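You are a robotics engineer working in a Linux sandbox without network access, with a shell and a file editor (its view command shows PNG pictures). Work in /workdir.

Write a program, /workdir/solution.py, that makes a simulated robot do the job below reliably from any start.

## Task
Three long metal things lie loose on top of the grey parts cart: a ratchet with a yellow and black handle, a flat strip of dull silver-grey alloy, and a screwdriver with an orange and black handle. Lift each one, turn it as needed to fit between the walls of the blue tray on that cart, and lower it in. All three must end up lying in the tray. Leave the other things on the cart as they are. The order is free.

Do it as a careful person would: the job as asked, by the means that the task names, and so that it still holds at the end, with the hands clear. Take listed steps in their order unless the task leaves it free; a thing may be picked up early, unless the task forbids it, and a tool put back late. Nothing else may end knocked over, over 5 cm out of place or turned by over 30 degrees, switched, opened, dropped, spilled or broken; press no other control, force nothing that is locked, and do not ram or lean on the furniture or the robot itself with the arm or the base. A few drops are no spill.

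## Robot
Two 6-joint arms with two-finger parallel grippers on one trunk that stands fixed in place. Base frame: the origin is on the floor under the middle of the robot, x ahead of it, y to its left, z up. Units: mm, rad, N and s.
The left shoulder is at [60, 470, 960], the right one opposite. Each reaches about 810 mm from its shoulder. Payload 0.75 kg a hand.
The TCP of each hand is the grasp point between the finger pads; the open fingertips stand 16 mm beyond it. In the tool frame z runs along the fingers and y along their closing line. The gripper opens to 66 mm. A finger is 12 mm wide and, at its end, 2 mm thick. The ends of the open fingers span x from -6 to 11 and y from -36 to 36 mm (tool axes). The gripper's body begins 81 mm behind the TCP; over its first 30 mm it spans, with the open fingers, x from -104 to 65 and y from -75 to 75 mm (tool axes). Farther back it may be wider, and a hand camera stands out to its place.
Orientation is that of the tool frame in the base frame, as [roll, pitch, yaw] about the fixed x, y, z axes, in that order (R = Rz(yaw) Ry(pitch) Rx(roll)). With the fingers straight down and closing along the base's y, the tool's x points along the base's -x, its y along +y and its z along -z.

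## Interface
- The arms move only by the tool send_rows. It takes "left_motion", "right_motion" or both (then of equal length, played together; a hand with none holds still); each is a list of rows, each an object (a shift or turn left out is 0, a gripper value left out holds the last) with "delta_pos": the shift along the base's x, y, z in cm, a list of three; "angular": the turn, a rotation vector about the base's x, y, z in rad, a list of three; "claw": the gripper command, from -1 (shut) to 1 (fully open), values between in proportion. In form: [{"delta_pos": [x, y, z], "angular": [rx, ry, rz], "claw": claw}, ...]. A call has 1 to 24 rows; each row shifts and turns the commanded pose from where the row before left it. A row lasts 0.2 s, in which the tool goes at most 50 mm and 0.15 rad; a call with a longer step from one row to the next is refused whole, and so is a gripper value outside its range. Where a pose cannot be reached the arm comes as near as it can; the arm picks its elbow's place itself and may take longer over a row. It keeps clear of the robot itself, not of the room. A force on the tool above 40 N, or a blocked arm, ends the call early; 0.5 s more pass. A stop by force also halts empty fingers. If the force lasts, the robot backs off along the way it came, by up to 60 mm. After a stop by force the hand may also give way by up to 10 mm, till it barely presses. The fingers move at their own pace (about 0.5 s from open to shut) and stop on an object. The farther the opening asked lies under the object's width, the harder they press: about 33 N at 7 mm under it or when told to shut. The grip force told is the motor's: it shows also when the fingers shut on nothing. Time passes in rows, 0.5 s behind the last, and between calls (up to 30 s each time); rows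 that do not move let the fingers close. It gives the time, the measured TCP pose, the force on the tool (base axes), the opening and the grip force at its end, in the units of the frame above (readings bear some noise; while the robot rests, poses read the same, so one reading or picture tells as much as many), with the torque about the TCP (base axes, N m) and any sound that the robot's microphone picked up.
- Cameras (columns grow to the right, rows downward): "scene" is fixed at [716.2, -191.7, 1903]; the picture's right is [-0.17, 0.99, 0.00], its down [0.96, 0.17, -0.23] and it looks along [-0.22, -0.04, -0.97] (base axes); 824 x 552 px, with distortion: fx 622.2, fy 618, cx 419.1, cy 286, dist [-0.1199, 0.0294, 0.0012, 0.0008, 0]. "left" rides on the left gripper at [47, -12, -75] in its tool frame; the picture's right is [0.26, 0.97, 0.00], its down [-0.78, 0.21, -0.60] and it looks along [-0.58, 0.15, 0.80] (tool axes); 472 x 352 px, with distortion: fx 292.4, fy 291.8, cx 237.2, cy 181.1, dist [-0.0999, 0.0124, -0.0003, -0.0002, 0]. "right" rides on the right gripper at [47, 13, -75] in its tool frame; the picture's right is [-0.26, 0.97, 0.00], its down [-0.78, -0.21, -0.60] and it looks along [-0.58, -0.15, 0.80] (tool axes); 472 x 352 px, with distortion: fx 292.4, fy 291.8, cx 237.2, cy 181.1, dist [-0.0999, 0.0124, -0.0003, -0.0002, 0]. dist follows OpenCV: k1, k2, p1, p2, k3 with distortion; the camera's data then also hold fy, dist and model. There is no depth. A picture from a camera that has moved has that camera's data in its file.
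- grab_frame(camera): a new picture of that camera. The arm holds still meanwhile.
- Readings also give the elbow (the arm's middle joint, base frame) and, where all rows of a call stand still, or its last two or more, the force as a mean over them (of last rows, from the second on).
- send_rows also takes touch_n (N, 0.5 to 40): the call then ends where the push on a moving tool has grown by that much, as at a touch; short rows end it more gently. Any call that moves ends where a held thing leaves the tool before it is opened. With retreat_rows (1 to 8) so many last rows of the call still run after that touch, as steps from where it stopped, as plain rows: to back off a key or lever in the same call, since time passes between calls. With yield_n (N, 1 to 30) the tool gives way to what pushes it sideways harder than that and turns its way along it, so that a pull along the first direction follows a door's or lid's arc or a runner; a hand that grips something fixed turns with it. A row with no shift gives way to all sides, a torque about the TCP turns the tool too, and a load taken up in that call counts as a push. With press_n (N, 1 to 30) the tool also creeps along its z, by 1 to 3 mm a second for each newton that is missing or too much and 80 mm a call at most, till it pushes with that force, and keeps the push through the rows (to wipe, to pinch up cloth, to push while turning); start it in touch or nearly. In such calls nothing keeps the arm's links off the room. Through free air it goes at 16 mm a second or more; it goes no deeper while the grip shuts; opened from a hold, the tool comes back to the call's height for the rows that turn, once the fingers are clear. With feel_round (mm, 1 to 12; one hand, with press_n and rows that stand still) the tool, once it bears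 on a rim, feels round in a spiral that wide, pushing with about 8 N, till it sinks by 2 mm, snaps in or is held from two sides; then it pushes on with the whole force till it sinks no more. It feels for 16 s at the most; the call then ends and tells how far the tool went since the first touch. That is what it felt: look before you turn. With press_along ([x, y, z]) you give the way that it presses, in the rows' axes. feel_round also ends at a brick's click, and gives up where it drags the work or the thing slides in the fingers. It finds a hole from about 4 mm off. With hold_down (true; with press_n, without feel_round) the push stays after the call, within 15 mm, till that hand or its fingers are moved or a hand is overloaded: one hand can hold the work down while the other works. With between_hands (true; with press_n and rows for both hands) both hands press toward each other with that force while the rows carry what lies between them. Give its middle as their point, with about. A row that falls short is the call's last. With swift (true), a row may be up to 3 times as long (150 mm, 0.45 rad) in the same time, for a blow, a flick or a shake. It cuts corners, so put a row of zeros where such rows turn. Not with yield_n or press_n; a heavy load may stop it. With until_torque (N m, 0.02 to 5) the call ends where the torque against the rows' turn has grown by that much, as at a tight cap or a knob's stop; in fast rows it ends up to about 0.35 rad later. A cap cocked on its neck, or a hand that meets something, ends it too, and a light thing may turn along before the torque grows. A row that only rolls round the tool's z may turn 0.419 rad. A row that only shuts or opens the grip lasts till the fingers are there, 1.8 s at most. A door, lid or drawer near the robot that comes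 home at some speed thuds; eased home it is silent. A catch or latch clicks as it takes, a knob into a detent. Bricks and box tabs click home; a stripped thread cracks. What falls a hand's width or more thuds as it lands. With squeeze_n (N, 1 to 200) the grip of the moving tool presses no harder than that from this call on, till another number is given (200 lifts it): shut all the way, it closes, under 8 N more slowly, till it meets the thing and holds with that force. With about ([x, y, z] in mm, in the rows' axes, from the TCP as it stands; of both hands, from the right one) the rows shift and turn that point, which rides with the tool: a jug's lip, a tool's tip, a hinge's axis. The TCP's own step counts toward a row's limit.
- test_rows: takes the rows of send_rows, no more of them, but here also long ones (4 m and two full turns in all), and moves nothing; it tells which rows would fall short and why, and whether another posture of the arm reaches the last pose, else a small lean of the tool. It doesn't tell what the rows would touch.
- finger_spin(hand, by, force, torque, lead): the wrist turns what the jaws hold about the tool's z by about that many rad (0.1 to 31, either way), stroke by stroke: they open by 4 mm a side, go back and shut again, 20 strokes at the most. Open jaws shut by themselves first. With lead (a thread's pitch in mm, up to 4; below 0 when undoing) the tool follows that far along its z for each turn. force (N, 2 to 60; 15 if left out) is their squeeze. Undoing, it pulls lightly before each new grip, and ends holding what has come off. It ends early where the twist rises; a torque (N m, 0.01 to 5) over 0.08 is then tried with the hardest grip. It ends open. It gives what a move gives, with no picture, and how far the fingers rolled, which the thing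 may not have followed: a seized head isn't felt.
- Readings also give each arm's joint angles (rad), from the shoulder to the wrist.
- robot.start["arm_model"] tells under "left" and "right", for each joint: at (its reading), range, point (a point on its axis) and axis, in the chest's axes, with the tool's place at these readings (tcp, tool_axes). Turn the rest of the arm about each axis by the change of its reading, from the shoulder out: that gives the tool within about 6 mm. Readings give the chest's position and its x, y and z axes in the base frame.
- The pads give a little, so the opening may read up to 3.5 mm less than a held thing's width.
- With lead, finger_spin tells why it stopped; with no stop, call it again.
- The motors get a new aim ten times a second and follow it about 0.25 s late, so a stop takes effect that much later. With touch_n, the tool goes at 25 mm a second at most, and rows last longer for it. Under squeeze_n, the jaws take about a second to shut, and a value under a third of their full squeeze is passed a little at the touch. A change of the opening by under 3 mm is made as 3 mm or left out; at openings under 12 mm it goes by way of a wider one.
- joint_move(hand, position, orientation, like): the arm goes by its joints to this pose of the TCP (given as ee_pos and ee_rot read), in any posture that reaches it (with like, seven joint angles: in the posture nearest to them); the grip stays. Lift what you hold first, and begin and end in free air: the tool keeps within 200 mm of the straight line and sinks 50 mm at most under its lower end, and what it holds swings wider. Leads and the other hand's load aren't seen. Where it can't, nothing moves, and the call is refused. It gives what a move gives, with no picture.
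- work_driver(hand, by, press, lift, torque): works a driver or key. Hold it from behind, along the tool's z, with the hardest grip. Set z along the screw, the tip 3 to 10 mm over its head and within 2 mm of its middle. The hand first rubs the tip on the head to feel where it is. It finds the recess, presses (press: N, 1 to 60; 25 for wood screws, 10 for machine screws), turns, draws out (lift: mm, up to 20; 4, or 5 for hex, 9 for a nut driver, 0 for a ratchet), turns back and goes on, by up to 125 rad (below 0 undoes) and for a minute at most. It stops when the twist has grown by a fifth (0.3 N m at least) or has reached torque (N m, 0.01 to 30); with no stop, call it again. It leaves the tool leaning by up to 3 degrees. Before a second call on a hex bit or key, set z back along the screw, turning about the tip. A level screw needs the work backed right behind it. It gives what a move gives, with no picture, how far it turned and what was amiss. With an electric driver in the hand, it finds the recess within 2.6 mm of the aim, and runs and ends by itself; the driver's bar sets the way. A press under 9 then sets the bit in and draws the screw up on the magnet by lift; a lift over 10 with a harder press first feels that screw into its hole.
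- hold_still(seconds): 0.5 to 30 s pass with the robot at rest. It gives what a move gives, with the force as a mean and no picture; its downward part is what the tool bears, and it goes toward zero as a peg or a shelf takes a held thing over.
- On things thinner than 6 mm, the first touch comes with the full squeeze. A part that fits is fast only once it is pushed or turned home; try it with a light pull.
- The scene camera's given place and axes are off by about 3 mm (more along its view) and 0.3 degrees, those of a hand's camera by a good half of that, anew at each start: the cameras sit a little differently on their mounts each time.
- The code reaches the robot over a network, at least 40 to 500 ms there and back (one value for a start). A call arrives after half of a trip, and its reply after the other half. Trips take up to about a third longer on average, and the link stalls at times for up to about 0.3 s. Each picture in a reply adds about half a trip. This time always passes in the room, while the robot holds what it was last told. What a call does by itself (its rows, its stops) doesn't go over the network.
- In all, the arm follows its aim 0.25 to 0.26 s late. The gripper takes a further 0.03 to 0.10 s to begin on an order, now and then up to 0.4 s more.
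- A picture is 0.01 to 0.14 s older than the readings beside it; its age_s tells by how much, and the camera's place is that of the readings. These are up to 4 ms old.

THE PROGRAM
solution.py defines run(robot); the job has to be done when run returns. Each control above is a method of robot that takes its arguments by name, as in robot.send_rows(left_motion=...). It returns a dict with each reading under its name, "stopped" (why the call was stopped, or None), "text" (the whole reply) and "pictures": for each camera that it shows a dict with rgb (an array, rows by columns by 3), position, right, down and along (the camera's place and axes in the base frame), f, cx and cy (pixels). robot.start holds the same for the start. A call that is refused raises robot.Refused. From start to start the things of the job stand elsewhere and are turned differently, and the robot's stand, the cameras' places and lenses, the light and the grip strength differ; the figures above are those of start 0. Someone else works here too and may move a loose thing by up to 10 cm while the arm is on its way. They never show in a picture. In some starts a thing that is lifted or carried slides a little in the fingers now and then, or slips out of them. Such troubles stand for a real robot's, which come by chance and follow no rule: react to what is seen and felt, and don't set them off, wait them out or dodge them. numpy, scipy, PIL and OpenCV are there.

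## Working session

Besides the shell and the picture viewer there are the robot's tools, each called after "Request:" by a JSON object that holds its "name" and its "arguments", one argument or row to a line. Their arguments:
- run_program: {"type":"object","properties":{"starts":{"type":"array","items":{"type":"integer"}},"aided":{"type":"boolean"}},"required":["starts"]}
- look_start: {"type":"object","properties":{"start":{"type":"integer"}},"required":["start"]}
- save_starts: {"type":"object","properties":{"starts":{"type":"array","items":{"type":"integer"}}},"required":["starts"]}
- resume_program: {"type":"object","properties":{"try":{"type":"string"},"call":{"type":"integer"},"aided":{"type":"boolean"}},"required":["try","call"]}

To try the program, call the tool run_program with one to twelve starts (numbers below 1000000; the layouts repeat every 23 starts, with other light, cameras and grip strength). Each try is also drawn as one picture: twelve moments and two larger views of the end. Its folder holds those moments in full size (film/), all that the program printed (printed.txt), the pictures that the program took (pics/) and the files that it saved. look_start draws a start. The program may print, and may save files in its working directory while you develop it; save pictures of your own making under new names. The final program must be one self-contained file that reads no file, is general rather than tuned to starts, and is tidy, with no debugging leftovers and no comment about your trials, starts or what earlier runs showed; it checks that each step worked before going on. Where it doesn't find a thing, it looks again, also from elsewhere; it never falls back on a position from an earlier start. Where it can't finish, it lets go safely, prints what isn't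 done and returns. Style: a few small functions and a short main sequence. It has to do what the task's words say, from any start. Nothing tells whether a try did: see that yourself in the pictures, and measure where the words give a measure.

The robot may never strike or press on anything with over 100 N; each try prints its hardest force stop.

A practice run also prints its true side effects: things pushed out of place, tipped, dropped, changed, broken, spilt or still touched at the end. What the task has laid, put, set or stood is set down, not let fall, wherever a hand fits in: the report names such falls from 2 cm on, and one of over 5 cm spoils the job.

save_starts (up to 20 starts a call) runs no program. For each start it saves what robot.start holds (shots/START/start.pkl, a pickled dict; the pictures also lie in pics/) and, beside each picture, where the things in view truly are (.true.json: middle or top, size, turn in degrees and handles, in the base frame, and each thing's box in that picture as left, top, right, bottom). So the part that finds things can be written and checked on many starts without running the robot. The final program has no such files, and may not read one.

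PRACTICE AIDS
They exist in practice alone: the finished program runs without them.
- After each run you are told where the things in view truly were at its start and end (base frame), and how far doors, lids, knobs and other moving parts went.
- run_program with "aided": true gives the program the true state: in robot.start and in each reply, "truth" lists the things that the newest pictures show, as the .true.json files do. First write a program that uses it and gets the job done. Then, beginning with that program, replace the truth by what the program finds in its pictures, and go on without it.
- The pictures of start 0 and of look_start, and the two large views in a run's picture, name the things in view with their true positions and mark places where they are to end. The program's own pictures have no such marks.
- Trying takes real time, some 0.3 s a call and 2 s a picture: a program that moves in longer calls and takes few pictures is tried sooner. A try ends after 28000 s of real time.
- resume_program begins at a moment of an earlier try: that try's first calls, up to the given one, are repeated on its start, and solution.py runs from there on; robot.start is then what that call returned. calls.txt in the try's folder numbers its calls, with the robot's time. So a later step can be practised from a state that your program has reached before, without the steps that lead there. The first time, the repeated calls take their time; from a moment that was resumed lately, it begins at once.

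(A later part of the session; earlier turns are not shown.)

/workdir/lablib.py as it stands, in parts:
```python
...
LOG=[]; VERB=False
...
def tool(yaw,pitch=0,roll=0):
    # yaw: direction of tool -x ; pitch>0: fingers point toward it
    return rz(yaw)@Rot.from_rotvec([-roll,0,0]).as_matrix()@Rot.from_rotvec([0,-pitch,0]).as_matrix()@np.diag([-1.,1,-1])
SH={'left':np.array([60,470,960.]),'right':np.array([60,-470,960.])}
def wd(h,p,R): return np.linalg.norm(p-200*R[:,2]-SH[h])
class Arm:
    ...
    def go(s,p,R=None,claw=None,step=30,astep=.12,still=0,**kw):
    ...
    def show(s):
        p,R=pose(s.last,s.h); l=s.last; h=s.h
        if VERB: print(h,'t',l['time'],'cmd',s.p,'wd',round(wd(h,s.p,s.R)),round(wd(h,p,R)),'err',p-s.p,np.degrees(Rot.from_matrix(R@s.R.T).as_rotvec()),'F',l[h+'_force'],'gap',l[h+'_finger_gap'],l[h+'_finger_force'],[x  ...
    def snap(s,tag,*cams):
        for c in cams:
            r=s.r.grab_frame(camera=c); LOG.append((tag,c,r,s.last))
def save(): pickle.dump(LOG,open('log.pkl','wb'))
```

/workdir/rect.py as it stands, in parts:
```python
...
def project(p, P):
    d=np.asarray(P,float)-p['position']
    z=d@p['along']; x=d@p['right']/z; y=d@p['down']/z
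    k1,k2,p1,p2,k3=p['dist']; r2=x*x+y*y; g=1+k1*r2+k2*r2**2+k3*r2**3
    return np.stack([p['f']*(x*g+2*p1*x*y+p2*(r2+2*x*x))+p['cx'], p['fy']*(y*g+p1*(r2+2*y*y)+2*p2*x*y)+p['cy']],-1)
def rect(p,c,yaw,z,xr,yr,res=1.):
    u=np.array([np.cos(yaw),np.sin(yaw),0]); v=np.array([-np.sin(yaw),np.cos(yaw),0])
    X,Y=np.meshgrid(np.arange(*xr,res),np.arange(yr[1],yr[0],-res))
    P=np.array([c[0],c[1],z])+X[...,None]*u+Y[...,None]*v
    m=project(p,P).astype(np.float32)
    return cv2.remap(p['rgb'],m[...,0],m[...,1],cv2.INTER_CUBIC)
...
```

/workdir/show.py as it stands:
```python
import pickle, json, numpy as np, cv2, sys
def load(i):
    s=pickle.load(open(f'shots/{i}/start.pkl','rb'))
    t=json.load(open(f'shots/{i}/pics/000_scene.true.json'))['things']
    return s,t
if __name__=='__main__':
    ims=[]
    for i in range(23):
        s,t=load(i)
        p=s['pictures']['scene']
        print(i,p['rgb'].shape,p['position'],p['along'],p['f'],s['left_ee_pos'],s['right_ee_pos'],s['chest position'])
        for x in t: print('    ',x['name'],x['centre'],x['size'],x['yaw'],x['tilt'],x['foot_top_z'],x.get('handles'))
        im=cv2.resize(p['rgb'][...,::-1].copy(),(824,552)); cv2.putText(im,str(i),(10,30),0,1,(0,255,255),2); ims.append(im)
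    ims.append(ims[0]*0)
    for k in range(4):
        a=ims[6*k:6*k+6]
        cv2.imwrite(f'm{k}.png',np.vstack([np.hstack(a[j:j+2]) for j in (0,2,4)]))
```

```bash
cd /workdir
sed -i 's/^        print(h,/        if VERB: print(h,/; s/^LOG=\[\]/LOG=[]; VERB=False/' lablib.py
cat lablib.py > solution.py; cat >> solution.py <<'E'
def pitch_for(h,p,yaw,lim=565):
    best=min(np.radians(np.arange(0,38,1.)),key=lambda a:max(wd(h,p,tool(yaw,a))-lim,0)+a)
    return best
def run(robot):
    L=Arm(robot,'left'); A=Arm(robot,'right')
    T={t['name']:t for t in robot.start['truth']}
    st=np.array(T['dull alloy trim strip']['centre']); yaw=np.radians(T['dull alloy trim strip']['yaw'])
    u=np.array([np.cos(yaw),np.sin(yaw),0]); v=np.array([-u[1],u[0],0])
    sd=np.array(T['cross screwdriver']['centre'])-35*u
    tr=np.array(T['parts tray']['centre']); ra=np.array(T['ratchet']['centre'])
    L.go([300,420,1060]); A.go([300,-420,max(1060,A.p[2])]); L.snap('clear','scene')
    def visit(a,tag,p,y,hs=(140,100,70),pit=None):
        R=tool(y,pitch_for(a.h,p,y) if pit is None else pit)
        for dz in hs:
            q=p+[0,0,dz]; w=q-200*R[:,2]-SH[a.h]; d=np.linalg.norm(w)
            if d>575: q=q-w*[1,1,0]/np.hypot(*w[:2])*(d-575)
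            a.go(q,R,claw=0.35,still=2); a.snap(f'{tag}{dz}',a.h)
            if a.last['stopped']: print(tag,dz,a.last['stopped'])
        a.snap(tag,'scene')
        a.go(a.p+[0,0,90]-np.r_[w[:2]/np.hypot(*w[:2])*40,0])
    visit(L,'strip',st-15*u,yaw)
    visit(L,'trayL',tr-45*u-[0,0,10],yaw+np.pi/2,(140,85),np.radians(10))
    visit(L,'sdL',sd,yaw)
    L.go([300,420,1060],tool(0))
    visit(A,'sdR',sd,yaw)
    visit(A,'ra',ra-15*v,yaw+np.pi/2)
    visit(A,'trayR',tr-[0,0,10],yaw+np.pi/2,(140,85))
    LOG.append(('start',None,robot.start,None))
    save()
E
```

```text
(no output)
```

Request:
{"name": "run_program", "arguments": {
  "starts": [10,2,20],
  "aided": true
}}

```text
start 10: the program ran to its end; ended at 70 s after 48 calls; force stops 0; side effects: none; picture: runs/005_start10/film.png
truly, at the start (base frame, mm): ratchet middle [651.0, -60.0, 804.0], turned -135.0 degrees; parts tray middle [538.0, 52.0, 811.0], turned -45.0 degrees; dull alloy trim strip middle [689.0, 149.0, 795.0], turned -45.0 degrees; cross screwdriver middle [443.0, -100.0, 803.0], turned -45.0 degrees
truly, at the end (base frame, mm): ratchet middle [612.0, -120.0, 804.0], turned -136.0 degrees; parts tray middle [538.0, 52.0, 811.0], turned -45.0 degrees; dull alloy trim strip middle [689.0, 149.0, 795.0], turned -45.0 degrees; cross screwdriver middle [443.0, -100.0, 803.0], turned -45.0 degrees; grease tin middle [829.0, -250.0, 828.0], turned -135.0 degrees; shampoo bottle middle [745.0, -349.0, 885.0], turned -135.0 degrees

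start 2: the program ran to its end; ended at 68 s after 48 calls; force stops 0; side effects: none; picture: runs/005_start2/film.png
truly, at the start (base frame, mm): ratchet middle [580.0, 7.0, 804.0], turned -132.0 degrees; parts tray middle [461.0, 114.0, 811.0], turned -42.0 degrees; dull alloy trim strip middle [608.0, 217.0, 795.0], turned -42.0 degrees; cross screwdriver middle [374.0, -44.0, 803.0], turned -42.0 degrees
truly, at the end (base frame, mm): ratchet middle [580.0, 7.0, 804.0], turned -132.0 degrees; parts tray middle [461.0, 114.0, 811.0], turned -42.0 degrees; dull alloy trim strip middle [608.0, 217.0, 795.0], turned -42.0 degrees; cross screwdriver middle [374.0, -44.0, 803.0], turned -42.0 degrees; grease tin middle [767.0, -174.0, 828.0], turned -132.0 degrees; shampoo bottle middle [688.0, -278.0, 885.0], turned -132.0 degrees

start 20: the program ran to its end; ended at 75 s after 48 calls; force stops 0; side effects: none; picture: runs/005_start20/film.png
truly, at the start (base frame, mm): ratchet middle [628.0, -54.0, 804.0], turned -131.0 degrees; parts tray middle [507.0, 50.0, 811.0], turned -41.0 degrees; dull alloy trim strip middle [651.0, 157.0, 795.0], turned -41.0 degrees; cross screwdriver middle [423.0, -108.0, 803.0], turned -41.0 degrees
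truly, at the end (base frame, mm): ratchet middle [628.0, -54.0, 804.0], turned -131.0 degrees; parts tray middle [507.0, 50.0, 811.0], turned -41.0 degrees; dull alloy trim strip middle [651.0, 157.0, 795.0], turned -41.0 degrees; cross screwdriver middle [423.0, -108.0, 803.0], turned -41.0 degrees; grease tin middle [819.0, -231.0, 828.0], turned -131.0 degrees; shampoo bottle middle [741.0, -336.0, 885.0], turned -131.0 degrees
```

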